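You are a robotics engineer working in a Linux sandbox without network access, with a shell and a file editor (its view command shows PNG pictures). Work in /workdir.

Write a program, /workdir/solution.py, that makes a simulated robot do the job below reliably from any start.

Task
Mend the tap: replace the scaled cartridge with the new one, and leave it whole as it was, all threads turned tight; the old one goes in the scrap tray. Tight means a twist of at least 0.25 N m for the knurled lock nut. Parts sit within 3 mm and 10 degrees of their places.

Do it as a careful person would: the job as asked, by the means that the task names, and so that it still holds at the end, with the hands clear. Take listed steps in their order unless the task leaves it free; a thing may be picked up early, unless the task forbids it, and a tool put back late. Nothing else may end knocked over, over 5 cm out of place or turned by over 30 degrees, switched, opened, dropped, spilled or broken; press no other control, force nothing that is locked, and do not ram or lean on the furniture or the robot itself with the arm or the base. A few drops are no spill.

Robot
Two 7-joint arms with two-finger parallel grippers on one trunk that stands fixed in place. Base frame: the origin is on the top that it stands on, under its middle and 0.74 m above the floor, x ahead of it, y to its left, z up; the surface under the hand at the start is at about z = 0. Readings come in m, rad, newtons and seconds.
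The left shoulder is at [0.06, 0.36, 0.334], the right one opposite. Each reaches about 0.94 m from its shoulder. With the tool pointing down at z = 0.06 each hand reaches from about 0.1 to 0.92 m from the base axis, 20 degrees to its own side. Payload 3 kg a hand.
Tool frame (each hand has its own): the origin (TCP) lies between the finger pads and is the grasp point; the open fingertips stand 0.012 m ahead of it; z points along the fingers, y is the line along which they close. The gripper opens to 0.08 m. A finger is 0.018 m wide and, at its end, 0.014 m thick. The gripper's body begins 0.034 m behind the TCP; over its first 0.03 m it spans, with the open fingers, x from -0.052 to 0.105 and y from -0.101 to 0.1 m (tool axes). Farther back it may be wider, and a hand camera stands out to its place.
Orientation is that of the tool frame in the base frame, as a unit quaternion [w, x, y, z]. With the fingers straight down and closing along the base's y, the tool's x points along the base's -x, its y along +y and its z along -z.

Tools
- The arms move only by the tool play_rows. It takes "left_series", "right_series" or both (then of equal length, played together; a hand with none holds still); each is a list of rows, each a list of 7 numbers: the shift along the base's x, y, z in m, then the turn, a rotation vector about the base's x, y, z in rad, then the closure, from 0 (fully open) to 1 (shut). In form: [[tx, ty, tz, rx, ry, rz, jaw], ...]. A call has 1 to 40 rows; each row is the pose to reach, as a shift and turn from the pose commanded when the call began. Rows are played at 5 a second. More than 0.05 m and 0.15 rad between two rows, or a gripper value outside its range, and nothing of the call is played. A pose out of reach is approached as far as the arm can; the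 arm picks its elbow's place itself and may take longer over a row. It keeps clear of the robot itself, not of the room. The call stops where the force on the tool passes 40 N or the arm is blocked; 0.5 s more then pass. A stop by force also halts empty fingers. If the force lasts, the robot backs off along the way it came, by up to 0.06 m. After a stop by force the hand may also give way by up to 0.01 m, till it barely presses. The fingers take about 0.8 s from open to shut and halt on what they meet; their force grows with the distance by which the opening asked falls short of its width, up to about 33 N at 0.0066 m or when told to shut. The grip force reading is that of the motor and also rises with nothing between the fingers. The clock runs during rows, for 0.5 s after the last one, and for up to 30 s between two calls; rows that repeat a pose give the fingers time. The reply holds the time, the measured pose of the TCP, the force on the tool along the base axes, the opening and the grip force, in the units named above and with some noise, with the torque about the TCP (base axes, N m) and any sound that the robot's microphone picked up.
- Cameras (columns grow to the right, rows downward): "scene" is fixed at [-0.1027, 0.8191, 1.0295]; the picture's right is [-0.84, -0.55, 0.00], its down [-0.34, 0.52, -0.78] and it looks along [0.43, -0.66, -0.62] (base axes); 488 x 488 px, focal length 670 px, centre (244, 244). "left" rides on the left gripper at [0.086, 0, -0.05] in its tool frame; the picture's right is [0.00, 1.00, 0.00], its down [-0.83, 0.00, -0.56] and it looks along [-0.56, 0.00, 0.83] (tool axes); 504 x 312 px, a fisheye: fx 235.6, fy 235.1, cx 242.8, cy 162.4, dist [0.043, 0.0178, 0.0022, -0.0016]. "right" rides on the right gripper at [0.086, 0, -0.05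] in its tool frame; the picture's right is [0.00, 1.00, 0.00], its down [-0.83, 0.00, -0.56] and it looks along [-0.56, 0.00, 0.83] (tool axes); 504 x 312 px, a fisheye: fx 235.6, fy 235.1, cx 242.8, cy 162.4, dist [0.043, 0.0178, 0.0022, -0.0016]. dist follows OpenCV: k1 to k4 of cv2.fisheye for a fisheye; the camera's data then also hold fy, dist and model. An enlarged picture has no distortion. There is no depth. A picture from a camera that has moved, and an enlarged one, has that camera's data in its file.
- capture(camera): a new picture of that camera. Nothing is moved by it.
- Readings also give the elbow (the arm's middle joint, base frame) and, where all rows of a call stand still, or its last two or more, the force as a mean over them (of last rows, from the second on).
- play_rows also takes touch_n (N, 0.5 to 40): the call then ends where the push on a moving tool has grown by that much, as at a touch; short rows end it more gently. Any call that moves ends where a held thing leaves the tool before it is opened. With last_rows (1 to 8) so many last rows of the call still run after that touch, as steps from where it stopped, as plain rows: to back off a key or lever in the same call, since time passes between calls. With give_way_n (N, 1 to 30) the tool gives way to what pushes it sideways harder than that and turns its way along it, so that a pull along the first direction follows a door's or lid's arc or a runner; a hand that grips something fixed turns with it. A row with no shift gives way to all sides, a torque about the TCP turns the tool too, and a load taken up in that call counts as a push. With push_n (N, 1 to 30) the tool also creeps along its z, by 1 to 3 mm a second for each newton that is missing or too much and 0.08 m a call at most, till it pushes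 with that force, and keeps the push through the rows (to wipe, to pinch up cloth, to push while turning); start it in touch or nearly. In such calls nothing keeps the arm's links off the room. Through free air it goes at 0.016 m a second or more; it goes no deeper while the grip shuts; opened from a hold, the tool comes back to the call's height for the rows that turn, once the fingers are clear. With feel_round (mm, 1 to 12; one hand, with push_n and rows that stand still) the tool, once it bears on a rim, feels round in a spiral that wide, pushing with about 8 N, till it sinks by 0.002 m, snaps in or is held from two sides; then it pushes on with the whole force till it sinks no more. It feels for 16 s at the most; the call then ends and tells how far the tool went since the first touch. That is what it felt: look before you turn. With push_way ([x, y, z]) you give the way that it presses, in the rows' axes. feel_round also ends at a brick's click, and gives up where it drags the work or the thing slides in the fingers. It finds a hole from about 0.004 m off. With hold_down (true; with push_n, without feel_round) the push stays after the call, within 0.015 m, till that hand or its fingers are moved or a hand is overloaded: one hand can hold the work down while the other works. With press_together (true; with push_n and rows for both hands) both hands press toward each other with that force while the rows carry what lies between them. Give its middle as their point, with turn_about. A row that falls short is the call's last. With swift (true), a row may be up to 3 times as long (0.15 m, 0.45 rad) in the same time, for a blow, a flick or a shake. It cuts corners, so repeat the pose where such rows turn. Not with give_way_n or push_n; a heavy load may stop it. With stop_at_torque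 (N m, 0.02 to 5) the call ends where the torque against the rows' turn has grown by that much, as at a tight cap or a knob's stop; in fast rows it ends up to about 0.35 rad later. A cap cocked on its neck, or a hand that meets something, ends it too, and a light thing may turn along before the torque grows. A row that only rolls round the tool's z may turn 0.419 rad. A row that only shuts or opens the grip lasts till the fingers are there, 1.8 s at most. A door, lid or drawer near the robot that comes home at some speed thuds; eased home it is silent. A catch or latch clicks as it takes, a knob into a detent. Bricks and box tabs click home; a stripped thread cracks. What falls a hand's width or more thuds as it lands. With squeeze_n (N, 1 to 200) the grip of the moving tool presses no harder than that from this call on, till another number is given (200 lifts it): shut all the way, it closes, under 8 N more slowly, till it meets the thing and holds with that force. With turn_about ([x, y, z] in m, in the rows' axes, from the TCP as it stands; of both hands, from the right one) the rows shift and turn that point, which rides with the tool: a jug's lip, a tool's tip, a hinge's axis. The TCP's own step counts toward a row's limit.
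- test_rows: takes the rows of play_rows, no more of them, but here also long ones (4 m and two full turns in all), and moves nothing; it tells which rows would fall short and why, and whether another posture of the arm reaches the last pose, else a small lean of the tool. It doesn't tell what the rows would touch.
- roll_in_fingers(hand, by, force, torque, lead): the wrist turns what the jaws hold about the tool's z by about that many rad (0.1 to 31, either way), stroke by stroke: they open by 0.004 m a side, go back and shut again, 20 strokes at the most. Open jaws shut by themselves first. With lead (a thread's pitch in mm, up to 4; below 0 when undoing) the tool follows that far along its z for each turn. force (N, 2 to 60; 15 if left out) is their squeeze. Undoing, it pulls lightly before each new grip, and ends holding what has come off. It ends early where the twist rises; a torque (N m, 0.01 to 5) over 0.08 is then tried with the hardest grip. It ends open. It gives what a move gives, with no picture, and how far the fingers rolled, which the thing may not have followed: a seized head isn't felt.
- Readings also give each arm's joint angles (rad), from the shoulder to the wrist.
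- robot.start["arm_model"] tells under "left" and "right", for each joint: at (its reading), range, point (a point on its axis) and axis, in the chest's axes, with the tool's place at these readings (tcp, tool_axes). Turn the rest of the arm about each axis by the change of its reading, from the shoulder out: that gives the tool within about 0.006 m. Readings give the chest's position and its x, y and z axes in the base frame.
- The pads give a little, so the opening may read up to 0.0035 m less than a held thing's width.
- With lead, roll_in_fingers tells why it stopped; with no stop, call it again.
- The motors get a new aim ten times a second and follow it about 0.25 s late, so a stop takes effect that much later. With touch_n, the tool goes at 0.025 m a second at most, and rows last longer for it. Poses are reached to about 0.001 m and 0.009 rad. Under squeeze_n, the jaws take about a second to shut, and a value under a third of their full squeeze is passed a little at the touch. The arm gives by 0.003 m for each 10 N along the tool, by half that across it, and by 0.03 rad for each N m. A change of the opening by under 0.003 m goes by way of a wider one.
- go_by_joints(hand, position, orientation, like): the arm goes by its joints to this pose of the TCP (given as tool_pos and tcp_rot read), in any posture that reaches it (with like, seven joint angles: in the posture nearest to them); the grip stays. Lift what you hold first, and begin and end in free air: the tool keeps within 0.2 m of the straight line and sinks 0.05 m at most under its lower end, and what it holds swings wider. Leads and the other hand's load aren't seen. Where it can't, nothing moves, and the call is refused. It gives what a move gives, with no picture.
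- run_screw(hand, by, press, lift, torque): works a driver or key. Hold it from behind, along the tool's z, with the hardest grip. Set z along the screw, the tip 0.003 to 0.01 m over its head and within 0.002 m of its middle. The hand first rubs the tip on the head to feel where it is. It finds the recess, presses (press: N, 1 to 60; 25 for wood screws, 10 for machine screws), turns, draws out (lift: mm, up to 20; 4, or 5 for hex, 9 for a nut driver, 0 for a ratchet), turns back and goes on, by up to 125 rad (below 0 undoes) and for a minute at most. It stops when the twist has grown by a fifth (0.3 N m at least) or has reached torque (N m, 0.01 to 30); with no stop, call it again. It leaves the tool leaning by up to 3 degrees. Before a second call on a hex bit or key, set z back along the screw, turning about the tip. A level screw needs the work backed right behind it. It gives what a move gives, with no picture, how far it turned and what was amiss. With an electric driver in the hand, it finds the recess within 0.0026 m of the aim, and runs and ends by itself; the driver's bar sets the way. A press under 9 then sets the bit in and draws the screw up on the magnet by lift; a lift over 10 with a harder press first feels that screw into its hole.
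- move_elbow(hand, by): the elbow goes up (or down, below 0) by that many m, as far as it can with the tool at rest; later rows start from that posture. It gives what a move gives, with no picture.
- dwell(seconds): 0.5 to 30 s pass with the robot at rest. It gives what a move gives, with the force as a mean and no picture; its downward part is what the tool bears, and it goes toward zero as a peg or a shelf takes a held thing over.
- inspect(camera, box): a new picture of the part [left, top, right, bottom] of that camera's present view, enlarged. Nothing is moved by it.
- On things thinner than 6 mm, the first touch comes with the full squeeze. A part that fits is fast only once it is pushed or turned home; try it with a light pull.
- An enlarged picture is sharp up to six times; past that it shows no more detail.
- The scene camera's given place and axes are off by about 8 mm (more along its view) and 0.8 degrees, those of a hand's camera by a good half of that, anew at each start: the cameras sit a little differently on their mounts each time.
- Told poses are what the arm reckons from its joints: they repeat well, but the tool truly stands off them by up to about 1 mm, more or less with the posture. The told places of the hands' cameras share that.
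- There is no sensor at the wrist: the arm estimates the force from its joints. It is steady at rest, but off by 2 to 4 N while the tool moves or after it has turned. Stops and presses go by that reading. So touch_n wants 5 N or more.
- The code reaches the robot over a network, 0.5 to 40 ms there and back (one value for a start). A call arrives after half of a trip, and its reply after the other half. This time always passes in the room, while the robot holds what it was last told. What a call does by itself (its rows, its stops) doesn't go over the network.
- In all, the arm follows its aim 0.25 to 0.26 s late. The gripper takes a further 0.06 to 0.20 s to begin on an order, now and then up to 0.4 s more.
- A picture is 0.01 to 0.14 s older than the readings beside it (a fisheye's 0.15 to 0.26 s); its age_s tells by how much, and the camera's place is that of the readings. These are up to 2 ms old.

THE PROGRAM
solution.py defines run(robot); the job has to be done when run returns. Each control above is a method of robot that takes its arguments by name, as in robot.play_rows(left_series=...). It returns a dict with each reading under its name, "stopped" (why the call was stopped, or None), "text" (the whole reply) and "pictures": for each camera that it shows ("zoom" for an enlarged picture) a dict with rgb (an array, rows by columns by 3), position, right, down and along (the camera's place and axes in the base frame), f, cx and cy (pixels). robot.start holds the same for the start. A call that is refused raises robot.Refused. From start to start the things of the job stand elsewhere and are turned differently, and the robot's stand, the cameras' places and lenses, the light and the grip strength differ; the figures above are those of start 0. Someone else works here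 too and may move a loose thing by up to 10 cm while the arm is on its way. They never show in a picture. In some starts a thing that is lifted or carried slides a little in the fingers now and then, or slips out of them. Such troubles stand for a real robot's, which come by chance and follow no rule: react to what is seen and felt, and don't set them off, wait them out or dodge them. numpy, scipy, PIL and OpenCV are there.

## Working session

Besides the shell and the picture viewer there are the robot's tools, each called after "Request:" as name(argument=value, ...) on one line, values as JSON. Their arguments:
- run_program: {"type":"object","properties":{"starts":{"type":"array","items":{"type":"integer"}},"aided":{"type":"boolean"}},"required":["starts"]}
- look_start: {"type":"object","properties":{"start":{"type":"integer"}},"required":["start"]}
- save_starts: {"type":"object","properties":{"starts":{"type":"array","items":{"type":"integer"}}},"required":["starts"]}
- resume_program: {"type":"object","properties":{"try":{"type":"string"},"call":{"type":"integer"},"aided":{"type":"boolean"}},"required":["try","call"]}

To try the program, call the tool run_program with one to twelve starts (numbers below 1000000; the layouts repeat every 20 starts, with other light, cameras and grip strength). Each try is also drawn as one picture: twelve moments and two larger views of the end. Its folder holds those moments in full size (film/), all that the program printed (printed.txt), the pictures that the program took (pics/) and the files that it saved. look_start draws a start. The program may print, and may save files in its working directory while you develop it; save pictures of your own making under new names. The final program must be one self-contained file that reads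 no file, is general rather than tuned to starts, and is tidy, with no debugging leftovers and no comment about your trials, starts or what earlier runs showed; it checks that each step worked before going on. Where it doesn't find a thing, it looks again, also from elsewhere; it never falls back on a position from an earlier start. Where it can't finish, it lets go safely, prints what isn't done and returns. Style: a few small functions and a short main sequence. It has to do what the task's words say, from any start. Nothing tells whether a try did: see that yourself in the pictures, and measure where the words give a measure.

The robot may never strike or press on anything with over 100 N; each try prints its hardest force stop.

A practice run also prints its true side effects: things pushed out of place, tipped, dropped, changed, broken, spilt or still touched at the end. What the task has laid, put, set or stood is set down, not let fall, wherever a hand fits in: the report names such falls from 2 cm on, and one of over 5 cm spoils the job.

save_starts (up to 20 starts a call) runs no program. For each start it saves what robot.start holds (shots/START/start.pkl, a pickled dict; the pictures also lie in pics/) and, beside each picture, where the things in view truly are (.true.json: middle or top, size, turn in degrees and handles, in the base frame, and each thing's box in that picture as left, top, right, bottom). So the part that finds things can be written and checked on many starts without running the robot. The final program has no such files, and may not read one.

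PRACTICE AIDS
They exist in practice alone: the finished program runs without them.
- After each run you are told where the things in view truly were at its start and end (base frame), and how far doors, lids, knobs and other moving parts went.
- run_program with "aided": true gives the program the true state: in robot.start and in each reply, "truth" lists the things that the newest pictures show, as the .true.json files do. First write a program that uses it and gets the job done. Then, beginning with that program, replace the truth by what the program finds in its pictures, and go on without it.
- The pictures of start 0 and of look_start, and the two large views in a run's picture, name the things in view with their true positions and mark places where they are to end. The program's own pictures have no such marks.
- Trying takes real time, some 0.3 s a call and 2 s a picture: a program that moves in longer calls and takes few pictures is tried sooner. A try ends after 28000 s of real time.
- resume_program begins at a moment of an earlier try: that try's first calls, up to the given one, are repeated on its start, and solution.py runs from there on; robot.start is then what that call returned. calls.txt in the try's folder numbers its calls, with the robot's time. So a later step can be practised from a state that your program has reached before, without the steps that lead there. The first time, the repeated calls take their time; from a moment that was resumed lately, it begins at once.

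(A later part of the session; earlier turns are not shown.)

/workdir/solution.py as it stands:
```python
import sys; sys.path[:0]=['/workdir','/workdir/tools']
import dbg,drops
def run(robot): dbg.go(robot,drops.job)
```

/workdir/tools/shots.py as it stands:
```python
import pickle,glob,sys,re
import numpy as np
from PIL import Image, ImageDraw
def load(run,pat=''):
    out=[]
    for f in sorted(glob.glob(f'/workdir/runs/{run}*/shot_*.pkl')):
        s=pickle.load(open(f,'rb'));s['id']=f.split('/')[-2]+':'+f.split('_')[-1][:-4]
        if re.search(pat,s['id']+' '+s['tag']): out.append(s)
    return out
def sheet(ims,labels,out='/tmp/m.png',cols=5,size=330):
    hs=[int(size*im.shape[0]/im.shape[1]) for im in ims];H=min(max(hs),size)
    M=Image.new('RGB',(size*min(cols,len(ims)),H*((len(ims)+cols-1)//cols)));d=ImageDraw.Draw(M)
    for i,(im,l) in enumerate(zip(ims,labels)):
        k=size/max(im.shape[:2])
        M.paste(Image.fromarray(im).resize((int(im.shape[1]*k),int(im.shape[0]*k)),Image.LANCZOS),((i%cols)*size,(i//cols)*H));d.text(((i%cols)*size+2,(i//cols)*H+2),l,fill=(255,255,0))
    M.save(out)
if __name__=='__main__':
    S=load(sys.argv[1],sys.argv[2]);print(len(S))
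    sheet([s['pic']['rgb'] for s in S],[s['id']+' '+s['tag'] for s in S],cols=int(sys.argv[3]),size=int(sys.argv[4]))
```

```bash
cd /workdir && cat src/e_find.py src/f_job.py
```

```text
# ----------------------------------------------------------------------------------- finding

GLIMPSED = 0.13     # the least score for a partly hidden thing right where it should be
LIKELY = 0.2        # the least score of a match that is believed
CERTAIN = 0.27      # the score at which a search ends


def best_of(fits):
    return max(fits, key=lambda pose_and_score: pose_and_score[1])


def withdraw(hand):
    hand.go(raised(hand.pose, HIGH - hand.pose[2, 3]), frame((0.33, 0.62 * hand.sign, HIGH)))


def set_tap(pose):
    TAP.pose, TAP.seen = pose, True
    for part in (OLD, *STACK):
        part.pose, part.seen = seat_of(part), True


def survey(hands):
    """Find the tap, the tray, the new cartridge and the clutter roughly, from high up."""
    views, found = [], {TAP: [], TRAY: [], NEW: []}
    for x in (0.42, 0.35, 0.28):
        for hand in hands:
            for y in (0.26, 0.05):
                hand.go(frame((x, y * hand.sign, HIGH), 0, STRAIGHT_DOWN))
                view = hand.look(moved(hand.pose @ CAMERA, 0.41 * Z), 0.33)
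                views.append(view)
                for thing, fits in found.items():
                    fits.append(fit(thing, guesses(thing, [view], view.pose[:3, 3], 0.35, STANDING), [view], SLIDE, 8 * MM))
            withdraw(hand)
        best = {thing: best_of(fits) for thing, fits in found.items()}
        if min(score for _, score in best.values()) > LIKELY:
            set_tap(best[TAP][0])
            TRAY.pose, NEW.pose = best[TRAY][0], best[NEW][0]
            ROOM.skin = np.vstack([ROOM.skin, find_clutter(views)])
            return
    raise Failed('the tap, the tray and the new cartridge were not all found')


def calibrate(hand):
    """Sight the lever's two dots from many sides to learn the tap's exact pose and how the camera sits on the hand."""
    def misses(unknown):
        camera, dots = CAMERA @ frame(unknown[4:7], *unknown[7:]), moved(frame(unknown[:3], unknown[3]), DOTS)
        seen = np.array([moved(inv(pose @ camera), dots) for pose in poses])
        return np.r_[np.ravel(seen[..., :2] - seen[..., 2:] * rays), 0.3 * unknown[2], 0.03 * unknown[4:7], 0.01 * unknown[7:]] / MM

    poses, rays, start = [], [], np.r_[TAP.pose[:3, 3], yaw_of(TAP.pose), np.zeros(6)]
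    for x, y, z, turn, pitch in [(0, 0, 0.3, 0, 0), (0, 0, 0.2, 0, 0), (0, 0, 0.2, 1, 0), (0, 0, 0.2, 2, 0),
                                 (0, 0, 0.18, 1.6, 0), (0, 0.05, 0.19, 0, 0), (0, -0.05, 0.19, 0, 0),
                                 (0.05, 0, 0.19, 0, 0), (0, 0, 0.19, 0, 0.4), (0, 0, 0.17, 0, 0)]:
        hand.go(frame(TAP.pose[:3, 3] + (x, y, z), -hand.sign * turn * np.pi / 2, pitch))
        dots = moved(TAP.pose, DOTS)
        view = hand.look(dots.mean(0), 0.03 if poses else 0.05)
        poses.append(hand.pose)
        rays.append((find_dots(view, dots) - view.centre) / view.f)
        rough = least_squares(misses, start, x_scale=MM, loss='soft_l1', f_scale=0.2)
        solved = least_squares(misses, rough.x, x_scale=MM, loss='cauchy', f_scale=0.3)
        set_tap(frame((*solved.x[:2], 0), solved.x[3]))
    print('CAL', solved.x.round(4), norm(solved.fun[:40].reshape(-1, 4), axis=1).round(2))  #dbg
    if np.median(abs(solved.fun)) > 0.3:
        raise Failed('the dots on the lever were not seen clearly')
    hand.camera = CAMERA @ frame(solved.x[4:7], *solved.x[7:])


def hover(hand, eye, pitch=STRAIGHT_DOWN):
    """Bring the camera to this place, or as near to it as the arm's reach and the things below allow."""
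    hand.opening, points = OPEN, obstacles()
    goal = frame((np.clip(eye[0], 0.12, TAP.pose[0, 3] + 0.1), *eye[1:]), 0, pitch) @ frame(-CAMERA[:3, 3])
    reach = hand.reach(goal[:3, 3])
    goal[:2, 3] = hand.shoulder + (goal[:2, 3] - hand.shoulder) * np.clip(reach, 0.3, 0.66) / reach
    shifts = grid([0], hand.sign * np.arange(0, 0.11, 0.05), np.arange(0, max(HIGH - goal[2, 3], 0) + 0.02, 0.02))
    goals = [frame(shift) @ goal for shift in shifts]
    travel(hand, min(goals, key=lambda pose: intrusion(hand, pose, points) + intrusion(hand, raised(pose, -0.03), points)))


def confirm(hand, thing):
    """Look whether the thing is about where it should be; correct its pose and return by how much."""
    view = hand.look(thing.place, thing.radius + 0.015)
    pose, score = fit(thing, thing.pose, [view], SLIDE)
    shift = norm((pose - thing.pose)[:3, 3])
    thing.seen = score > (GLIMPSED if shift < 1.2 * MM else LIKELY)
    DBG('confirm', thing, pose, score, [view])  #dbg
    if thing.seen:
        thing.pose = pose
    return shift


def examine(hand, thing, place):
    """Look at this place from three sides for the thing, however it lies; its likeliest pose there, and the score."""
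    for _ in range(2):
        views = []
        for aside in ((0.02, 0.09), (-0.09, 0), (0.02, -0.09)):
            hover(hand, place + (*aside, 0.2), 0.4)
            views.append(hand.look(place, thing.radius + 0.045))
        pose, score = pose_in(views, thing, place)
        DBG('examine', thing, pose, score, views, place)  #dbg
        off_centre, place = norm(thing.middles(pose) - place), thing.middles(pose)
        if score < LIKELY or off_centre < 0.04:
            break
    return pose, score


def is_possible(thing, poses):
    """Whether the thing may be at these poses: not inside the tap, nor where another part is."""
    middles = thing.middles(poses)
    others = [other for other in (TAP, *PARTS) if other.seen and other is not thing]
    room = np.min([gaps(other.boxes, moved(inv(other.pose), middles)) for other in others], 0)
    return (room > 0.2 * np.ptp(thing.box, axis=0).min()) | (middles[..., 2] > thing.seat + thing.middle[2] - 6 * MM)


def pose_in(views, thing, place):
    """The pose near this place that fits the views best, and its score; a plain upright one is preferred."""
    def best(free, *starts):
        starts = np.vstack(starts)
        pose, _ = fit(thing, starts[is_possible(thing, starts)], views, free)
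        pose, score = best_of(fit(thing, turned(way_up, 72 if thing.alike else 1), views, free, 2 * MM)
                              for way_up in (pose, thing.flipped(pose))[:1 if thing in REVERSIBLE else 2])
        return raised(pose, -moved(pose, thing.skin)[:, 2].min(initial=0)), score * is_possible(thing, pose)

    for view in views:
        for fixture in {TAP, TRAY} - {thing}:
            view.rub_out(fixture)
    upright, score = best(SLIDE, seats(thing), guesses(thing, views, place, 0.05, STANDING))
    fits = [(upright, 1.2 * score)]
    if thing is not TRAY:
        fits += [best(ANYHOW, guesses(thing, views, place, 0.05, FALLEN)),
                 best(ANYHOW, seats(thing), [upright], guesses(thing, views, place, 0.05, TUMBLED, obstacles(thing)))]
    print('   kinds', np.round([f[1] for f in fits], 2), end='')  #dbg
    pose, score = best_of(fits)
    if thing in REVERSIBLE and tilt_of(pose) > 2:
        pose = thing.flipped(pose)
    return pose, score


def spot(hand, thing, centre):
    """Look from above at the free table round this centre; the place of what is most like the thing, and its score."""
    hover(hand, (centre[0] + 0.08, centre[1], 0.42))
    view = hand.look(centre, 0.2)
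    poses = np.vstack([guesses(thing, [view], centre, 0.2, turns) for turns in (STANDING, FALLEN)])
    free = distance_across(obstacles(thing), thing.middles(poses)) > 8 * MM
    pose, score = fit(thing, poses[free], [view], SLIDE, 6 * MM)
    DBG('wide', thing, pose, score, [view])  #dbg
    return thing.middles(pose), score


def likely_places(hand, thing):
    """Where to look for a lost thing: where it was, then wherever something like it shows, then round the tap."""
    last, doubtful = thing.place, []
    yield last * (1, 1, 0.8)
    tiles = sorted(grid((0.17, 0.4), (-0.45, -0.15, 0.15, 0.45), [0]), key=lambda tile: norm(tile - last))
    for centre in [last * (1, 1, 0), *tiles]:
        place, score = spot(hand, thing, centre)
        if score > CERTAIN:
            yield place
        else:
            doubtful.append((score, place))
    yield from moved(TAP.pose, grid((-0.05, 0.05), (-0.05, 0.05), [0.02]))
    yield from [place for _, place in sorted(doubtful, key=lambda sighting: -sighting[0])[:3]]


def search(hand, thing):
    """Find a thing that is not where it was."""
    pose, score = None, LIKELY
    for place in likely_places(hand, thing):
        pose, score = best_of([(pose, score), examine(hand, thing, place)])
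        if score > CERTAIN:
            break
    if pose is None:
        raise Failed(f'the {thing.name} was not found')
    thing.pose, thing.seen = pose, True


def check_table(hand):
    """See that every loose thing is still in its place, and find those that are not."""
    loose = [thing for thing in (TRAY, *PARTS) if thing.seen and not is_on_tap(thing)]
    if loose:
        hover(hand, (0.3, np.mean([thing.place[1] for thing in loose]), 0.42))
    for thing in loose:
        confirm(hand, thing)
    for thing in (thing for thing in loose if not thing.seen):
        hover(hand, (*thing.place[:2], 0.42))
        confirm(hand, thing)
    for thing in (thing for thing in (TRAY, *PARTS) if not thing.seen):
        search(hand, thing)


# ---------------------------------------------------------------------------------- handling

SLOW = 1.5 * MM     # a row's length where parts meet
NUT_GRIP = 0.11     # the TCP's height while it turns the nut, with the palm just over the stem
TWIST = 0.32        # N m


def height_above(part, pose):
    """By how much the part has to rise from this pose to be over all that stands in or by it."""
    points, skin = obstacles(part), moved(pose, part.skin)
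    return points[distance_across(skin, points) < 12 * MM, 2].max(initial=skin[:, 2].min()) - skin[:, 2].min()


def approach(hand, part, grasp):
    """Bring the open fingers round the part, once it's seen to lie still."""
    for _ in range(3):
        travel(hand, backed(part.pose @ grasp, 0.05))
        shift = confirm(hand, part)
        if shift < 2 * MM or not part.seen:
            break
    if shift > 2 * MM or not part.seen:
        raise Failed('it is not where it was')
    hand.go_exactly(backed(part.pose @ grasp, 0.04))
    if not hand.go(part.pose @ grasp, step=2 * SLOW, touch_n=8):
        raise Failed('the hand met something on the way down')
    hand.go_exactly(part.pose @ grasp)


def lift(hand, part):
    """Draw the held part slowly up till it's free; if it stands under something, out from under that first."""
    points, skin, way = obstacles(part), moved(part.pose, part.skin), [raised(hand.pose, 3 * MM)]
    over = points[(distance_across(skin, points) < 5 * MM) & (points[:, 2] > part.place[2])]
    if len(over) and not is_on_tap(part):
        away = (part.place - over.mean(0)) * (1, 1, 0)
        way.append(frame(0.012 * away / norm(away)) @ way[0])
    if not hand.go(*way, raised(way[-1], height_above(part, part.pose) + 0.01), step=2 * SLOW):
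        hand.load = None
        raise Failed(hand.reply['stopped'])


def pick(hand, part, hold, grasp):
    hand.opening = hold.opening
    part.tried.append(part.pose @ grasp)
    approach(hand, part, grasp)
    grasp = inv(part.pose) @ hand.pose
    centred = grasp @ frame(Y * moved(inv(grasp), hold.height * MM * Z))
    hand.grip(SHUT)
    if not hand.spans(hold):
        raise Failed('the fingers did not close on it')
    hand.load, hand.hold, hand.grasp, part.tried = part, hold, centred, []
    lift(hand, part)


def check_grip(hand):
    """See whether the part has slid or turned in the fingers, and allow for that."""
    part = hand.load
    view = hand.look(moved(hand.pose @ inv(hand.grasp), part.middle), part.radius + 0.015)
    part.pose = hand.pose @ inv(hand.grasp)
    if not hand.spans(hand.hold):
        raise Failed('it is no longer in the fingers')
    slips = [frame(-z * Z, 0, pitch) for z, pitch in grid(np.arange(0, 9, 2) * MM, np.arange(-0.4, 0.41, 0.1))]
    pose, score = fit(part, hand.pose @ slips @ inv(hand.grasp), [view], ANYHOW, 2 * MM)
    DBG('in hand', part, pose, score, [view])  #dbg
    slip = inv(hand.pose) @ pose @ hand.grasp
    shift, turn = slip[:3, 3] * (1, 0, 1), Rotation.from_matrix(slip[:3, :3]).as_euler('ZYX') * (hand.hold.on == 'round', 1, 0)
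    if score > LIKELY:
        hand.grasp = hand.grasp @ inv(frame(shift * (abs(shift) / MM > (4, 0, 2)), *turn * (abs(turn) > 0.045)))


def put(hand, target):
    """Lower the held part to the target till it bears there, and let go."""
    part, entry = hand.load, height_above(hand.load, target) + 8 * MM
    on_tap = target[2, 3] > 0.06
    travel(hand, raised(target @ hand.grasp, entry + 0.01))
    check_grip(hand)
    goal = target @ hand.grasp
    hand.go_exactly(raised(goal, entry))
    for _ in range(3):
        hand.go(raised(goal, -8 * MM), step=SLOW, touch_n=(25 if part is DOME else 10) if on_tap else 6)
        print('   put', part.name, ((hand.pose - goal)[:3, 3] / MM).round(1), hand.read('wrist_force'))  #dbg
        if not hand.spans(hand.hold):
            raise Failed('it is no longer in the fingers')
        if (hand.pose - goal)[2, 3] < 4 * MM:
            hand.grip(hand.hold.opening)
            hand.load, part.pose = None, target
            return
        if not on_tap:
            ROOM.skin = np.vstack([ROOM.skin, target[:3, 3]])
            raise Failed('something is in its way')
        hand.play([hand.pose] * 6, push_n=10, feel_round=3, push_way=[0, 0, -1])
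    raise Failed('it did not go all the way down')


def step_back(hand, part):
    """Take the open hand off the part and see that it stays, or, if it was set down askew, how it has settled."""
    hand.go(backed(hand.pose, 0.05), step=0.01)
    if not is_upright(part):
        search(hand, part)
    elif confirm(hand, part) > 2 * MM and is_on_tap(part) or not part.seen:
        raise Failed('it did not stay where it was put')


def carry(hand, part, targets):
    """Take the part to one of the targets, if there is a way to."""
    chosen = plan(hand, part, targets, grasps(part))
    if chosen:
        hold, grasp, target = chosen
        print('PLAN', part.name, hold.height, hold.on, 'to tilt %.0f' % np.degrees(tilt_of(target)), *[np.r_[p[:3, 3], hand.coordinates(p)[3:]].round(3) for p in (part.pose @ grasp, target @ grasp)], 'room %.1f cost %.2f' % (plan.info[0] / MM, plan.info[1]))  #dbg
        pick(hand, part, hold, grasp)
        put(hand, target)
        step_back(hand, part)
    return bool(chosen)


def park(hand, part):
    if not carry(hand, part, parking_places(hand, part)):
        raise Failed('there is no way to grip it')


def deliver(hand, part, targets):
    """Take the part to one of the targets; stand it somewhere handier first if it lies or stands awkwardly."""
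    for _ in range(4):
        if is_upright(part) and carry(hand, part, targets):
            return
        park(hand, part)
    raise Failed('there is no way to take it to its place')


def grip_nut(hand, yaw):
    """Take hold of the nut with the wrist this far from the middle of its range."""
    hand.grip(NUT.holds[0].opening + 4 * MM)
    goal = frame(TAP.pose[:3, 3] + NUT_GRIP * Z, hand.middle_yaw(TAP.pose) + yaw)
    hand.go(goal, turn=0.3, swift=True)
    hand.go_exactly(goal)
    hand.grip(SHUT)
    if not hand.spans(NUT.holds[0]):
        raise Failed('the fingers did not close on it')


def run_nut(hand, turns):
    """Run the nut along its thread, stroke by stroke; anticlockwise undoes it."""
    strokes = int(np.ceil(abs(turns) * np.pi / SWING))
    for _ in range(strokes):
        grip_nut(hand, -np.pi * turns / strokes)
        place = TAP.pose[:3, 3] + (NUT_GRIP + THREAD_PITCH * turns / strokes) * Z
        if not hand.go(frame(place, hand.middle_yaw(TAP.pose) + np.pi * turns / strokes), turn=0.22, swift=True):
            raise Failed(hand.reply['stopped'])


def twist_reached(hand):
    grip_nut(hand, 1.5)
    hand.reply = hand.robot.roll_in_fingers(hand=hand.side, by=3, force=25, torque=TWIST, lead=THREAD_PITCH / MM)
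    print('   twist', TRUE(NUT))  #dbg
    return 'torque asked for' in (hand.reply['stopped'] or '')


def let_go(hand):
    """Get the hand free and clear; set down what it still holds."""
    hand.rest()
    part = hand.load
    if part:
        part.pose = hand.pose @ inv(hand.grasp)
    if part and hand.spans(hand.hold):
        lift(hand, part)
        part.pose = hand.pose @ inv(hand.grasp)
        chosen = plan(hand, part, parking_places(hand, part), [(0, hand.hold, hand.grasp)])
        if not chosen:
            raise Failed('there is nowhere to set it down')
        put(hand, chosen[2])
    elif hand.opening == SHUT and hand.read('width') > 3 * MM:
        hand.grip(hand.read('width') + 0.01)
    hand.load = None
    if hand.pose[2, 3] < 0.25:
        hand.go(backed(hand.pose, 0.05), step=0.01)


# --------------------------------------------------------------------------------------- job

def nut_is_down():
    return norm((NUT.pose - seat_of(NUT))[:3, 3]) < 3 * MM


def take_off(hand, part):
    if part is NUT and nut_is_down():
        hand.opening = OPEN
        approach(hand, NUT, frame((NUT_GRIP - NUT.pose[2, 3]) * Z, -yaw_of(NUT.pose)))
        run_nut(hand, THREAD_TURNS + 1)
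        hand.grip(OPEN)
        NUT.pose = raised(seat_of(NUT), THREAD_TURNS * THREAD_PITCH)
        step_back(hand, NUT)
    if is_on_tap(part):
        park(hand, part)


def scrap(hand, part):
    deliver(hand, part, tray_places(hand))


def put_on(hand, part):
    seat = raised(seat_of(part), THREAD_TURNS * THREAD_PITCH * (part is NUT))
    deliver(hand, part, turned(seat, part.alike or 12))


def tighten(hand, nut):
    hand.opening = OPEN
    approach(hand, nut, frame((NUT_GRIP - nut.pose[2, 3]) * Z, -yaw_of(nut.pose)))
    if not nut_is_down():
        run_nut(hand, 0.25 - THREAD_TURNS)
    tight = any(twist_reached(hand) and twist_reached(hand) for _ in range(6))
    hand.grip(OPEN)
    nut.pose = seat_of(nut)
    step_back(hand, nut)
    if not tight:
        raise Failed('it did not get tight')


def awkwardness(hand):
    """How far the work is from the middle of this hand's reach; the tap counts most."""
    return max(abs(hand.reach(thing.pose[:3, 3]) - 0.53) + 0.1 * (thing is TAP) for thing in (TAP, TRAY, NEW))


def persist(hand, step, part):
    """Do the step; after a mishap, look how things lie and do it again."""
    for attempt in range(6):
        try:
            print('STEP', step.__name__, part.name, hand.robot.n, hand.reply['time_s'])  #dbg
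            if attempt:
                let_go(hand)
            check_table(hand)
            return step(hand, part)
        except Failed as mishap:
            print(f'{part.name}: {mishap}')
            part.seen = False
    raise Failed(f'gave up on the {part.name}')


def run(robot):
    hands = [Hand(robot, side) for side in ('left', 'right')]
    steps = [*((take_off, part) for part in STACK[::-1]), (scrap, OLD), *((put_on, part) for part in (NEW, *STACK))]
    steps.insert(steps.index((put_on, NUT)) + 1, (tighten, NUT))
    try:
        for hand in hands:
            withdraw(hand)
        survey(hands)
        hand = min(hands, key=awkwardness)
        calibrate(hand)
        while steps:
            persist(hand, *steps[0])
            del steps[0]
    except (Failed, robot.Refused) as reason:
        print(f'Stopped: {reason}. Not done:', ', '.join(f'{step.__name__} {part.name}' for step, part in steps))
    for hand in hands:
        with suppress(Failed):
            let_go(hand)
        withdraw(hand)
```

```bash
cd /workdir && cat tools/pin.py tools/dev.sh tools/final.sh tools/lg.sh tools/dl.sh; ls runs | tail -20; nproc
```

```text
"pose_in on saved examine views: pin.py run regex"
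import sys;sys.path.insert(0,'/workdir/tools')
from ft import *
ims=[];lab=[];R={}
for d in fits(sys.argv[1],sys.argv[2]):
    if d['tag']!='examine':continue
    t=d['t'];P,sc=pose_in(d['V'],t,d['place']);q=d['q'];R[d['id']]=P
    print(' ',d['id'],t.name[:9],'%.2f'%sc,(moved(P,t.middle)-q['centre'])*1000,'tilt %.0f/%d'%(np.degrees(tilt_of(P)),q['tilt']))
    v=d['V'][1];u=np.clip(v.pixels(np.array(q['centre'])),150,354).astype(int);ims.append(draw(v,t,P)[u[1]-150:u[1]+150,u[0]-150:u[0]+150].copy());lab.append(d['id']+' %.2f'%sc)
sheet(ims,lab,cols=6,size=260);pickle.dump(R,open('/tmp/pin_%s.pkl'%re.sub(r'\W','',sys.argv[2]),'wb'))
#!/bin/bash
cd /workdir; cat src/*.py > main.py; printf "import sys; sys.path.insert(0,'/workdir')\nimport dbg\ndef run(robot): dbg.go(robot)\n" > solution.py
#!/bin/bash
cd /workdir; cat src/*.py > main.py; grep -v '#dbg$' main.py > solution.py; python -m pyflakes solution.py 2>/dev/null; python -c "import ast;ast.parse(open('solution.py').read())"; wc -l solution.py
#!/bin/bash
# brief log: mishaps only
for d in "$@"; do echo "== $d"; grep -vE "^ +[0-9]+ (confirm|in hand|wide)|^STEP|^PLAN|^   put|kinds|^FINAL|LOST|heard: (pop|snap)|twist|tap lever in hand|\[.hardest" $d/log.txt | cut -c1-${W:-190} | head -${N:-25}; done
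#!/bin/bash
# drop log
for d in "$@"; do echo "== $d"; sed -n '/^DROP\|left the tool/,$p' $d/log.txt | grep -vE "^ +[0-9]+ (confirm|in hand|wide)|^STEP|^   put|^FINAL|^TIME|heard: (pop|snap|thud).\]|twist|~~|\[.hardest|on purpose|would fall short|^PLAN.*to tilt 0 .* -?0\. +-?0\. +\] .* -?0\. +-?0\. +\]" | sed -E 's/ +/ /g; s/kinds //; s/shift \[[^]]*\] yaw [^ ]* //; s/\*\* ([0-9]+) [0-9.]+/*\1/; s/(LOST|MOVED) .* ->/\1/; s/0\././g; s/knurled lock |heat limit |stem |tap | cover//; s/hand out of reach, approached as far as the arm can//' | uniq | cut -c1-${W:-135} | head -${N:-45}; done
## after 025: polar paths, clutter steep beyond .31 from tap, top-hat dots, rub_out + is_possible (false examine scores <=.23, true >=.28), search/likely_places/spot, park/deliver
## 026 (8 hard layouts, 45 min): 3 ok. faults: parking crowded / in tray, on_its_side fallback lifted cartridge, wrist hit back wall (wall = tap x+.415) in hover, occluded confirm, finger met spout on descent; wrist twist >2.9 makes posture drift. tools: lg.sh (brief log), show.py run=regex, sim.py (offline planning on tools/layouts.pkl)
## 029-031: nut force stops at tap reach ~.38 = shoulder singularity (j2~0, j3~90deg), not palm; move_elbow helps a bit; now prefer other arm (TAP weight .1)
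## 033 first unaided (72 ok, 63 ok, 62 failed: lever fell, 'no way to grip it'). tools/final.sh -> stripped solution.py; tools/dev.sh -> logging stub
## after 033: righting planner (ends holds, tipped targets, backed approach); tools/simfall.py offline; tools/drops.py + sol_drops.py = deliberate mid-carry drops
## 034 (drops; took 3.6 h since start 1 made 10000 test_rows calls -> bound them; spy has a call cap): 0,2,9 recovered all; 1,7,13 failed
027_start44
027_start45
027_start46
027_start51
027_start52
027_start55
028_start52
029_start52
030_start52
031_start52
032_start0
033_start62
033_start63
033_start72
034_start0
034_start1
034_start13
034_start2
034_start7
034_start9
2
```

```bash
cd /workdir && cat src/*.py > main.py && timeout 550 python tools/pin.py '034_start13' 'nut' 2>&1 | tail -30
```

```text
   kinds [0.6 0.5 0.5]  034/13:268 knurled l 0.57 [ 0.6 -0.1 -0.5] tilt 0/0
   kinds [0.5 0.1 0.4]  034/13:492 knurled l 0.50 [ 1.2  0.5 -0.5] tilt 180/180
   kinds [0.5 0.4 0.4]  034/13:547 knurled l 0.45 [ 0.6 -0.5 -0.5] tilt 180/180
   kinds [0.4 0.2 0.3]  034/13:579 knurled l 0.39 [ 1.7 -0.3 -0.5] tilt 180/180
```

```bash
cd /workdir && (timeout 560 python tools/pin.py '034_start[029]' '.' 2>&1 | tail -40 > /tmp/a.txt &  timeout 560 python tools/pin.py '034_start[17]' '.' 2>&1 | tail -40 > /tmp/b.txt; wait); cat /tmp/a.txt /tmp/b.txt
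```

```text
   kinds [0.5]  034/0:55 scrap tra 0.54 [ 0.2 -0.1 -0.2] tilt 0/0
   kinds [0.5 0.2 0.5]  034/0:64 new cartr 0.52 [-0.  -0.3 -0.7] tilt 0/0
   kinds [0.4 0.  0.3]  034/0:150 dome cove 0.39 [ 0.2 -0.9 -1.3] tilt 0/0
   kinds [0.1 0.1 0.1]  034/0:401 new cartr 0.10 [-27.3  18.2  22.8] tilt 167/90
   kinds [0.1 0.5 0.1]  034/0:413 new cartr 0.48 [0.2 0.4 0.7] tilt 90/90
   kinds [0.5 0.4 0.4]  034/0:443 new cartr 0.51 [ 0.1  0.2 -0.7] tilt 0/0
   kinds [0.6 0.2 0.5]  034/0:543 knurled l 0.61 [ 0.8 -0.1 -0.5] tilt 0/0
   kinds [0.5 0.4 0.4]  034/0:671 heat limi 0.49 [ 0.6 -0.4 -0.6] tilt 0/0
   kinds [0.6 0.3 0.5]  034/0:762 stem adap 0.56 [-0.4 -0.1 -0.1] tilt 0/0
   kinds [0.6 0.5 0.5]  034/0:821 tap lever 0.57 [0.8 0.7 0.3] tilt 0/0
   kinds [0.4 0.2 0.4]  034/0:858 tap lever 0.41 [ 0.1 -0.3 -0.2] tilt 6/6
   kinds [0.5]  034/2:55 scrap tra 0.46 [-0.3 -0.5 -0.2] tilt 0/0
   kinds [0.5 0.4 0.5]  034/2:64 new cartr 0.54 [ 0.1 -1.1 -0.7] tilt 0/0
   kinds [0.5 0.3 0.4]  034/2:181 heat limi 0.48 [-0.3 -0.4 -0.6] tilt 0/0
   kinds [0.6 0.3 0.5]  034/2:305 thrust ri 0.58 [-0.1 -0.3  0. ] tilt 0/0
   kinds [0.1 0.4 0.4]  034/2:354 scaled ca 0.43 [-0.5 -0.2 -0.6] tilt 81/81
   kinds [0.3 0.2 0.3]  034/2:363 stem adap 0.33 [-1.4 -1.3 -0.1] tilt 0/0
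   kinds [0.5 0.2 0.4]  034/2:393 scaled ca 0.47 [ 0.3 -0.4 -0.7] tilt 0/0
   kinds [0.6 0.3 0.5]  034/2:496 thrust ri 0.61 [-1.2  0.3  0. ] tilt 0/0
   kinds [0. 0. 0.]  034/2:561 knurled l 0.04 [ 257.3 -157.    70.5] tilt 157/90
   kinds [0.1 0.  0.1]  034/2:573 knurled l 0.09 [ 259.9 -147.1   68.3] tilt 101/90
   kinds [0.1 0.3 0.3]  034/2:594 knurled l 0.26 [-1.3 -0.   0.5] tilt 88/90
   kinds [0.1 0.3 0.3]  034/2:615 knurled l 0.27 [-0.5 -1.4  0.5] tilt 88/90
   kinds [0.1 0.4 0.1]  034/2:650 knurled l 0.43 [-0.3 -0.6  0.5] tilt 89/90
   kinds [0.5 0.5 0.5]  034/2:768 knurled l 0.53 [-0.3 -0.9 -0.5] tilt 0/0
   kinds [0.5 0.4 0.4]  034/2:955 dome cove 0.48 [-0.6 -0.2 -0.3] tilt 0/0
   kinds [0.5]  034/9:55 scrap tra 0.45 [ 0.2  0.5 -0.2] tilt 0/0
   kinds [0.5 0.3 0.4]  034/9:64 new cartr 0.48 [-0.2  0.1 -0.7] tilt 0/0
   kinds [0.  0.1 0.1]  034/9:391 thrust ri 0.07 [ -61.2 -129.2   18.7] tilt 93/0
   kinds [0.6 0.3 0.5]  034/9:403 thrust ri 0.59 [-0.5  0.6  0. ] tilt 0/0
   kinds [0.2 0.  0. ]  034/9:435 thrust ri 0.21 [-91.5 119.3  98. ] tilt 0/180
   kinds [0.6 0.3 0.5]  034/9:447 thrust ri 0.61 [0.2 0.3 0. ] tilt 0/180
   kinds [0.5 0.4 0.4]  034/9:514 knurled l 0.52 [ 0.3  0.4 -0.5] tilt 0/0
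   kinds [0.  0.3 0. ]  034/9:644 heat limi 0.26 [-0.7  1.1  3.6] tilt 11/0
   kinds [0.6 0.3 0.5]  034/9:666 heat limi 0.61 [ 0.6 -0.3 -0.6] tilt 0/0
   kinds [0.4]  034/1:55 scrap tra 0.44 [-0.5 -0.3 -0.2] tilt 0/0
   kinds [0.4 0.3 0.3]  034/1:64 new cartr 0.42 [-0.3  0.1 -0.7] tilt 0/0
   kinds [0.4 0.3 0.3]  034/1:155 dome cove 0.38 [-0.3 -0.2 -0.3] tilt 0/0
   kinds [0.1 0.1 0. ]  034/1:374 new cartr 0.08 [ 84.  -99.4  22.6] tilt 167/90
   kinds [0.1 0.4 0.4]  034/1:386 new cartr 0.42 [ 1.5 -0.7 -0. ] tilt 90/90
   kinds [0. 0. 0.]  034/1:422 new cartr 0.00 [ 146.  -302.9   22.3] tilt 0/90
   kinds [0.1 0.4 0.1]  034/1:443 new cartr 0.41 [1.6 1.4 0.1] tilt 92/90
   kinds [0.1 0.4 0.1]  034/1:2507 new cartr 0.40 [1.9 1.4 0.3] tilt 91/90
   kinds [0.1 0.4 0.1]  034/1:5092 new cartr 0.42 [2.  1.6 0.4] tilt 91/90
   kinds [0.1 0.4 0.1]  034/1:7778 new cartr 0.41 [1.7 0.2 0.3] tilt 90/90
   kinds [0.5]  034/7:55 scrap tra 0.50 [-0.6  0.  -0.2] tilt 0/0
   kinds [0.5 0.4 0.4]  034/7:64 new cartr 0.51 [-0.5 -0.1 -0.7] tilt 0/0
   kinds [0.2 0.  0.2]  034/7:181 heat limi 0.21 [ 0.2 -0.2  0.4] tilt 0/0
   kinds [0.1 0.1 0.2]  034/7:193 heat limi 0.17 [-196.4 -218.5  -80.3] tilt 100/0
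   kinds [0.1 0.  0.1]  034/7:208 heat limi 0.11 [-0.   0.3  0.4] tilt 0/0
   kinds [0.1 0.1 0.1]  034/7:220 heat limi 0.13 [-151.3 -125.1  -86.5] tilt 86/0
   kinds [0.1 0.  0.1]  034/7:244 heat limi 0.08 [-0.  -0.   0.4] tilt 0/0
   kinds [0.1 0.  0.1]  034/7:253 heat limi 0.09 [-0.  -0.2  0.4] tilt 0/0
   kinds [0. 0. 0.]  034/7:262 heat limi 0.04 [ 0.5 -0.2  0.4] tilt 0/0
   kinds [0.  0.  0.1]  034/7:271 heat limi 0.06 [ 96.5  22.1 -98.3] tilt 96/0
   kinds [0.2 0.1 0.2]  034/7:280 heat limi 0.21 [-0.1 -0.3  0.4] tilt 0/0
   kinds [0.1 0.1 0.1]  034/7:289 heat limi 0.12 [-150.4 -124.5  -87.6] tilt 91/0
   kinds [0. 0. 0.]  034/7:298 heat limi 0.04 [-41.  200.1 -86.9] tilt 107/0
   kinds [0.5 0.4 0.4]  034/7:447 thrust ri 0.46 [-1.2 -0.1  0. ] tilt 0/0
   kinds [0.1 0.1 0. ]  034/7:559 thrust ri 0.14 [ 20.2 -89.   98. ] tilt 0/180
   kinds [0.5 0.3 0.5]  034/7:571 thrust ri 0.54 [-0.2  0.1  0. ] tilt 0/180
   kinds [0.6 0.3 0.5]  034/7:606 thrust ri 0.61 [-0.3  0.2  0. ] tilt 0/180
   kinds [0.1 0.1 0.1]  034/7:662 knurled l 0.08 [ 16.7 -32.8   6.1] tilt 86/0
   kinds [0.5 0.5 0.5]  034/7:674 knurled l 0.52 [-0.5 -0.2 -0.5] tilt 0/0
   kinds [0.1 0.4 0.4]  034/7:708 knurled l 0.44 [-0.3  0.4  0.1] tilt 90/90
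   kinds [0.1 0.4 0.1]  034/7:740 knurled l 0.39 [0.4 0.4 0.1] tilt 90/90
   kinds [0. 0. 0.]  034/7:892 heat limi 0.00 [ 203.1 -231.7   -0.6] tilt 0/0
   kinds [0.7 0.3 0.6]  034/7:904 heat limi 0.65 [-0.1  0.4 -0.6] tilt 0/0
   kinds [0.7 0.3 0.6]  034/7:921 heat limi 0.66 [-0.3  0.6 -0.6] tilt 0/0
   kinds [0.6 0.3 0.5]  034/7:938 heat limi 0.64 [-0.3  0.5 -0.6] tilt 0/0
   kinds [0.7 0.3 0.6]  034/7:955 heat limi 0.65 [-0.2  0.4 -0.6] tilt 0/0
   kinds [0.6 0.3 0.5]  034/7:972 heat limi 0.61 [-0.   0.4 -0.6] tilt 0/0
```

```bash
cd /workdir && cat tools/show.py; python tools/show.py '034_start7=(181|208|244|262).*' 2>&1 | tail; ls runs/034_start7 | grep -E "fit_0*(17|18|20|24|26)" | head -20; grep -nE "^ +(1[6-9][0-9]|2[0-9][0-9]|3[01][0-9]) |heat limit" runs/034_start7/log.txt | cut -c1-150 | head -50
```

```text
"show.py run regex: saved fits drawn on their first view"
import sys;sys.path.insert(0,'/workdir/tools')
from ft import *
ims=[];lab=[]
for a in sys.argv[1:]:
    run,pat=a.split('=')
    for d in fits(run,pat):
        for v in d['V']: ims.append(draw(v,d['t'],d['pose']));lab.append(d['id']+' '+d['tag']+' %.2f'%d['score'])
sheet(ims,lab,cols=4 if len(ims)<=12 else 6,size=380 if len(ims)<=12 else 260)
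fit_0170.pkl
fit_0171.pkl
fit_0172.pkl
fit_0181.pkl
fit_0184.pkl
fit_0208.pkl
fit_0244.pkl
fit_0262.pkl
32:STEP take_off heat limit ring 144 213.1
38:PLAN heat limit ring 4.5 round to tilt 0 [ 0.325  0.1    0.124 -0.001  0.     0.   ] [ 0.14   0.08   0.014 -0.001  0.     0.   ] room 1.9 cost 0.83
39:  155 confirm heat limit ring 0.45 shift [-0.2 -0.   0. ] yaw 0.0 tilt 0.0 | err [-0.6 -0.1  0.4] yaw -0 tilt 0
40:DROP heat limit ring 161 [0.3   0.101 0.165]
41:   ** 162 235.4 heat limit ring LOST [0.325, 0.1, 0.157] -90.0 -> [0.324, 0.1, 0.114] -79.0 tilt 0
42:heat limit ring: dropped on purpose
43:STEP take_off heat limit ring 163 236.6
44:  168 confirm scrap tray 0.44 shift [-0.2 -0.2 -0. ] yaw 0.3 tilt 0.0 | err [-0.5 -0.2 -0.2] yaw 0 tilt 0
45:  169 confirm new cartridge 0.41 shift [-0.4  0.2  0. ] yaw -0.2 tilt 0.0 | err [-0.9 -0.3 -0.7] yaw 1 tilt 0
46:  170 confirm dome cover 0.40 shift [-0.2  0.3  0. ] yaw 0.0 tilt 0.0 | err [-0.8 -0.2 -0.3] yaw -1 tilt 0
47:  171 confirm stem adapter 0.56 shift [-0.7 -0.1  0. ] yaw 0.2 tilt 0.0 | err [-0.8 -0.7 -0.1] yaw -0 tilt 0
48:  172 confirm tap lever 0.43 shift [-1.1 -0.2  0. ] yaw 0.0 tilt 0.0 | err [-0.5 -0.9  0.3] yaw -0 tilt 0
49:   kinds [0.21 0.   0.19]  181 examine heat limit ring 0.21 shift [ 72.9  -0.8 -39.9] yaw -0.0 tilt 0.0 | err [ 0.2 -0.2  0.4] yaw -11 tilt 0
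50:  184 wide heat limit ring 0.38 shift [-154.5 -175.  -134.5] yaw 36.7 tilt 90.0 | err [-224.6 -178.   -98.6] yaw 26 tilt 0
51:   kinds [0.05 0.16 0.17]  193 examine heat limit ring 0.17 shift [-136.7 -208.9 -113.7] yaw -78.6 tilt 100.6 | err [-206.  -205.6  -78.6] yaw -90 
52:  196 wide heat limit ring 0.27 shift [ 103.2  -18.8 -141. ] yaw -145.0 tilt 180.0 | err [  30.4  -18.2 -109.6] yaw -156 tilt 0
53:  199 wide heat limit ring 0.29 shift [  34.9  -18.6 -141. ] yaw 150.0 tilt 180.0 | err [ -37.9  -18.  -109.6] yaw 139 tilt 0
54:   kinds [0.11 0.   0.1 ]  208 examine heat limit ring 0.11 shift [ 72.7  -0.3 -39.9] yaw -0.0 tilt 0.0 | err [-0.   0.3  0.4] yaw -11 tilt 0
55:  211 wide heat limit ring 0.30 shift [ -37.6 -142.7 -134.5] yaw -54.0 tilt 90.0 | err [-106.7 -139.5  -98.6] yaw -65 tilt 0
56:   kinds [0.05 0.13 0.14]  220 examine heat limit ring 0.14 shift [ -81.6 -122.5 -122.4] yaw 104.9 tilt 86.5 | err [-151.6 -125.4  -86.2] yaw 94 ti
57:  223 wide heat limit ring 0.22 shift [ -27.8 -151.7 -134.5] yaw -49.4 tilt 90.0 | err [-103.9 -154.   -98.6] yaw -60 tilt 0
58:  226 wide heat limit ring 0.04 shift [  22.7  214.8 -141. ] yaw -165.0 tilt 180.0 | err [ -50.   215.4 -109.6] yaw -176 tilt 0
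59:  229 wide heat limit ring 0.06 shift [  14.6  205.6 -134.5] yaw -13.9 tilt 90.0 | err [-57.  210.5 -98.6] yaw -25 tilt 0
60:  232 wide heat limit ring 0.00 shift [  58.7 -566.6 -149.9] yaw -150.0 tilt 0.0 | err [ -14.  -566.  -109.6] yaw -161 tilt 0
61:  235 wide heat limit ring 0.00 shift [ 320.7 -662.6 -149.9] yaw 95.0 tilt 0.0 | err [ 248.  -662.  -109.6] yaw 84 tilt 0
62:   kinds [0.08 0.   0.07]  244 examine heat limit ring 0.08 shift [ 72.7  -0.7 -39.9] yaw -0.0 tilt 0.0 | err [-0.  -0.   0.4] yaw -11 tilt 0
63:   kinds [0.09 0.   0.07]  253 examine heat limit ring 0.09 shift [ 72.7  -0.7 -39.9] yaw -0.0 tilt 0.0 | err [-0.  -0.1  0.4] yaw -11 tilt 0
64:   kinds [0.04 0.02 0.04]  262 examine heat limit ring 0.04 shift [ 71.7  -0.9 -42.8] yaw 0.1 tilt 17.2 | err [ 0.2  0.1 -2.7] yaw -11 tilt 0
65:   kinds [0.03 0.06 0.  ]  271 examine heat limit ring 0.06 shift [ 170.3   17.1 -133.7] yaw 7.6 tilt 95.6 | err [ 96.6  22.  -98.3] yaw -3 tilt 0
66:   kinds [0.21 0.   0.18]  280 examine heat limit ring 0.21 shift [ 72.6  -0.9 -39.9] yaw -0.0 tilt 0.0 | err [-0.1 -0.3  0.4] yaw -11 tilt 0
67:   kinds [0.05 0.12 0.12]  289 examine heat limit ring 0.12 shift [ -80.2 -121.5 -124.9] yaw -144.3 tilt 91.4 | err [-150.3 -124.5  -89.2] yaw -155
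68:   kinds [0. 0. 0.]  298 examine heat limit ring 0.00 shift [  31.9  216.4 -149.9] yaw -160.0 tilt 0.0 | err [ -40.9  217.  -109.6] yaw -171 tilt 0
69:PLAN heat limit ring 4.5 round to tilt 0 [ 0.324  0.1    0.124 -0.001  0.     0.   ] [ 0.14   0.08   0.014 -0.001  0.     0.   ] room 1.9 cost 0.83
70:  302 confirm heat limit ring 0.42 shift [-0.4  0.2  0. ] yaw 0.0 tilt 0.0 | err [-0.5 -0.1  0.4] yaw -11 tilt 0
71:  314 in hand heat limit ring 0.47 shift [ 1.5  0.1 -0.8] yaw -0.6 tilt 0.4 | err [ 0.9 -0.6 -1.4] yaw -12 tilt 0
72:   put heat limit ring [0.1 0.6 0. ] [ 0.5 -1.5  0.6]
73:  322 confirm heat limit ring 0.50 shift [0.3 0.8 0. ] yaw 0.0 tilt 0.0 | err [-0.7 -0.2 -0.6] yaw -11 tilt 0
77:  327 confirm heat limit ring 0.55 shift [0.3 0.  0. ] yaw 0.0 tilt 0.0 | err [-0.5 -0.2 -0.6] yaw -11 tilt 0
92:  409 confirm heat limit ring 0.55 shift [ 0.1 -0.1  0. ] yaw 0.0 tilt 0.0 | err [-0.4 -0.3 -0.6] yaw -11 tilt 0
106:  435 confirm heat limit ring 0.57 shift [-0.1  1.2  0. ] yaw 0.0 tilt 0.0 | err [-0.4  0.9 -0.6] yaw -11 tilt 0
116:  454 confirm heat limit ring 0.56 shift [ 0.5 -0.7  0. ] yaw 0.0 tilt 0.0 | err [ 0.1  0.3 -0.6] yaw -11 tilt 0
131:  489 confirm heat limit ring 0.56 shift [-0.2  0.3  0. ] yaw 0.0 tilt 0.0 | err [-0.1  0.6 -0.6] yaw -11 tilt 0
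145:  523 confirm heat limit ring 0.54 shift [-0.1 -0.3  0. ] yaw 0.0 tilt 0.0 | err [-0.2  0.3 -0.6] yaw -11 tilt 0
158:  547 confirm heat limit ring 0.56 shift [ 0.5 -0.2  0. ] yaw 0.0 tilt 0.0 | err [ 0.3  0.2 -0.6] yaw -11 tilt 0
174:  594 confirm heat limit ring 0.56 shift [-0.7  0.2  0. ] yaw 0.0 tilt 0.0 | err [-0.3  0.4 -0.6] yaw -11 tilt 0
190:  637 confirm heat limit ring 0.56 shift [-0.   0.3  0. ] yaw 0.0 tilt 0.0 | err [-0.3  0.6 -0.6] yaw -11 tilt 0
200:  650 confirm heat limit ring 0.56 shift [ 0.2 -0.5  0. ] yaw 0.0 tilt 0.0 | err [-0.2  0.1 -0.6] yaw -11 tilt 0
217:  696 confirm heat limit ring 0.55 shift [-0.9 -0.   0. ] yaw 0.0 tilt 0.0 | err [-1.1  0.1 -0.6] yaw -11 tilt 0
242:  794 confirm heat limit ring 0.56 shift [0.8 0.6 0. ] yaw 0.0 tilt 0.0 | err [-0.3  0.7 -0.6] yaw -11 tilt 0
253:STEP put_on heat limit ring 851 1222.4
```

```bash
cd /workdir && cat tools/ft.py; python tools/show.py '034_start7=181|208|244' 2>&1 | tail -3; ls -la /tmp/m.png
```

```text
import sys,os,time,pickle,glob,re;sys.path.insert(0,'/workdir/tools');sys.path.insert(0,'/workdir')
os.system('cd /workdir && cat src/*.py > main.py')
from shots import sheet
from main import *
import main
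main.DBG=lambda *a:None
np.set_printoptions(suppress=True,linewidth=200,precision=1)
TH={t.name:t for t in THINGS}
def fits(run,pat=''):
    for f in sorted(glob.glob(f'/workdir/runs/{run}/fit_*.pkl')):
        d=pickle.load(open(f,'rb'));d['id']=f.split('/')[-2].replace('_start','/')+':'+str(int(f[-8:-4]))
        if re.search(pat,d['id']+' '+d['tag']+' '+d['name']):
            for n,p in d['poses'].items(): TH[n].pose=p;TH[n].seen=True
            ROOM.skin=d['room'];d['t']=TH[d['name']];d['V']=[View(*a) for a in d['views']];d['q']=d['truth'].get(d['name'])
            for v,a in zip(d['V'],d['views']): v.raw=a[0]['rgb']
            yield d
def draw(v,t,pose,im=None,col=(0,255,0)):
    im=v.raw.copy() if im is None else im;eye=moved(inv(pose),v.pose[:3,3])[None]
    for so in t.solids:
        for p,d,vis in so.outline(eye):
            for o in t.solids:
                if o is not so and o.round and len(o.axis): vis=vis&~o.hides(p,eye)
            p=p.reshape(3,-1).T if p.size else np.zeros((0,3));vis=np.broadcast_to(vis,(1,len(p)))[0]
            for u in v.pixels(moved(pose,p[vis])): cv2.circle(im,tuple(np.int32(np.clip(u,-9e3,9e3)*16)),20 if v.scale>2500 else 8,col,-1,cv2.LINE_AA,4)
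    return im
-rw-r--r-- 1 agent agent 1425726 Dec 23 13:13 /tmp/m.png
```

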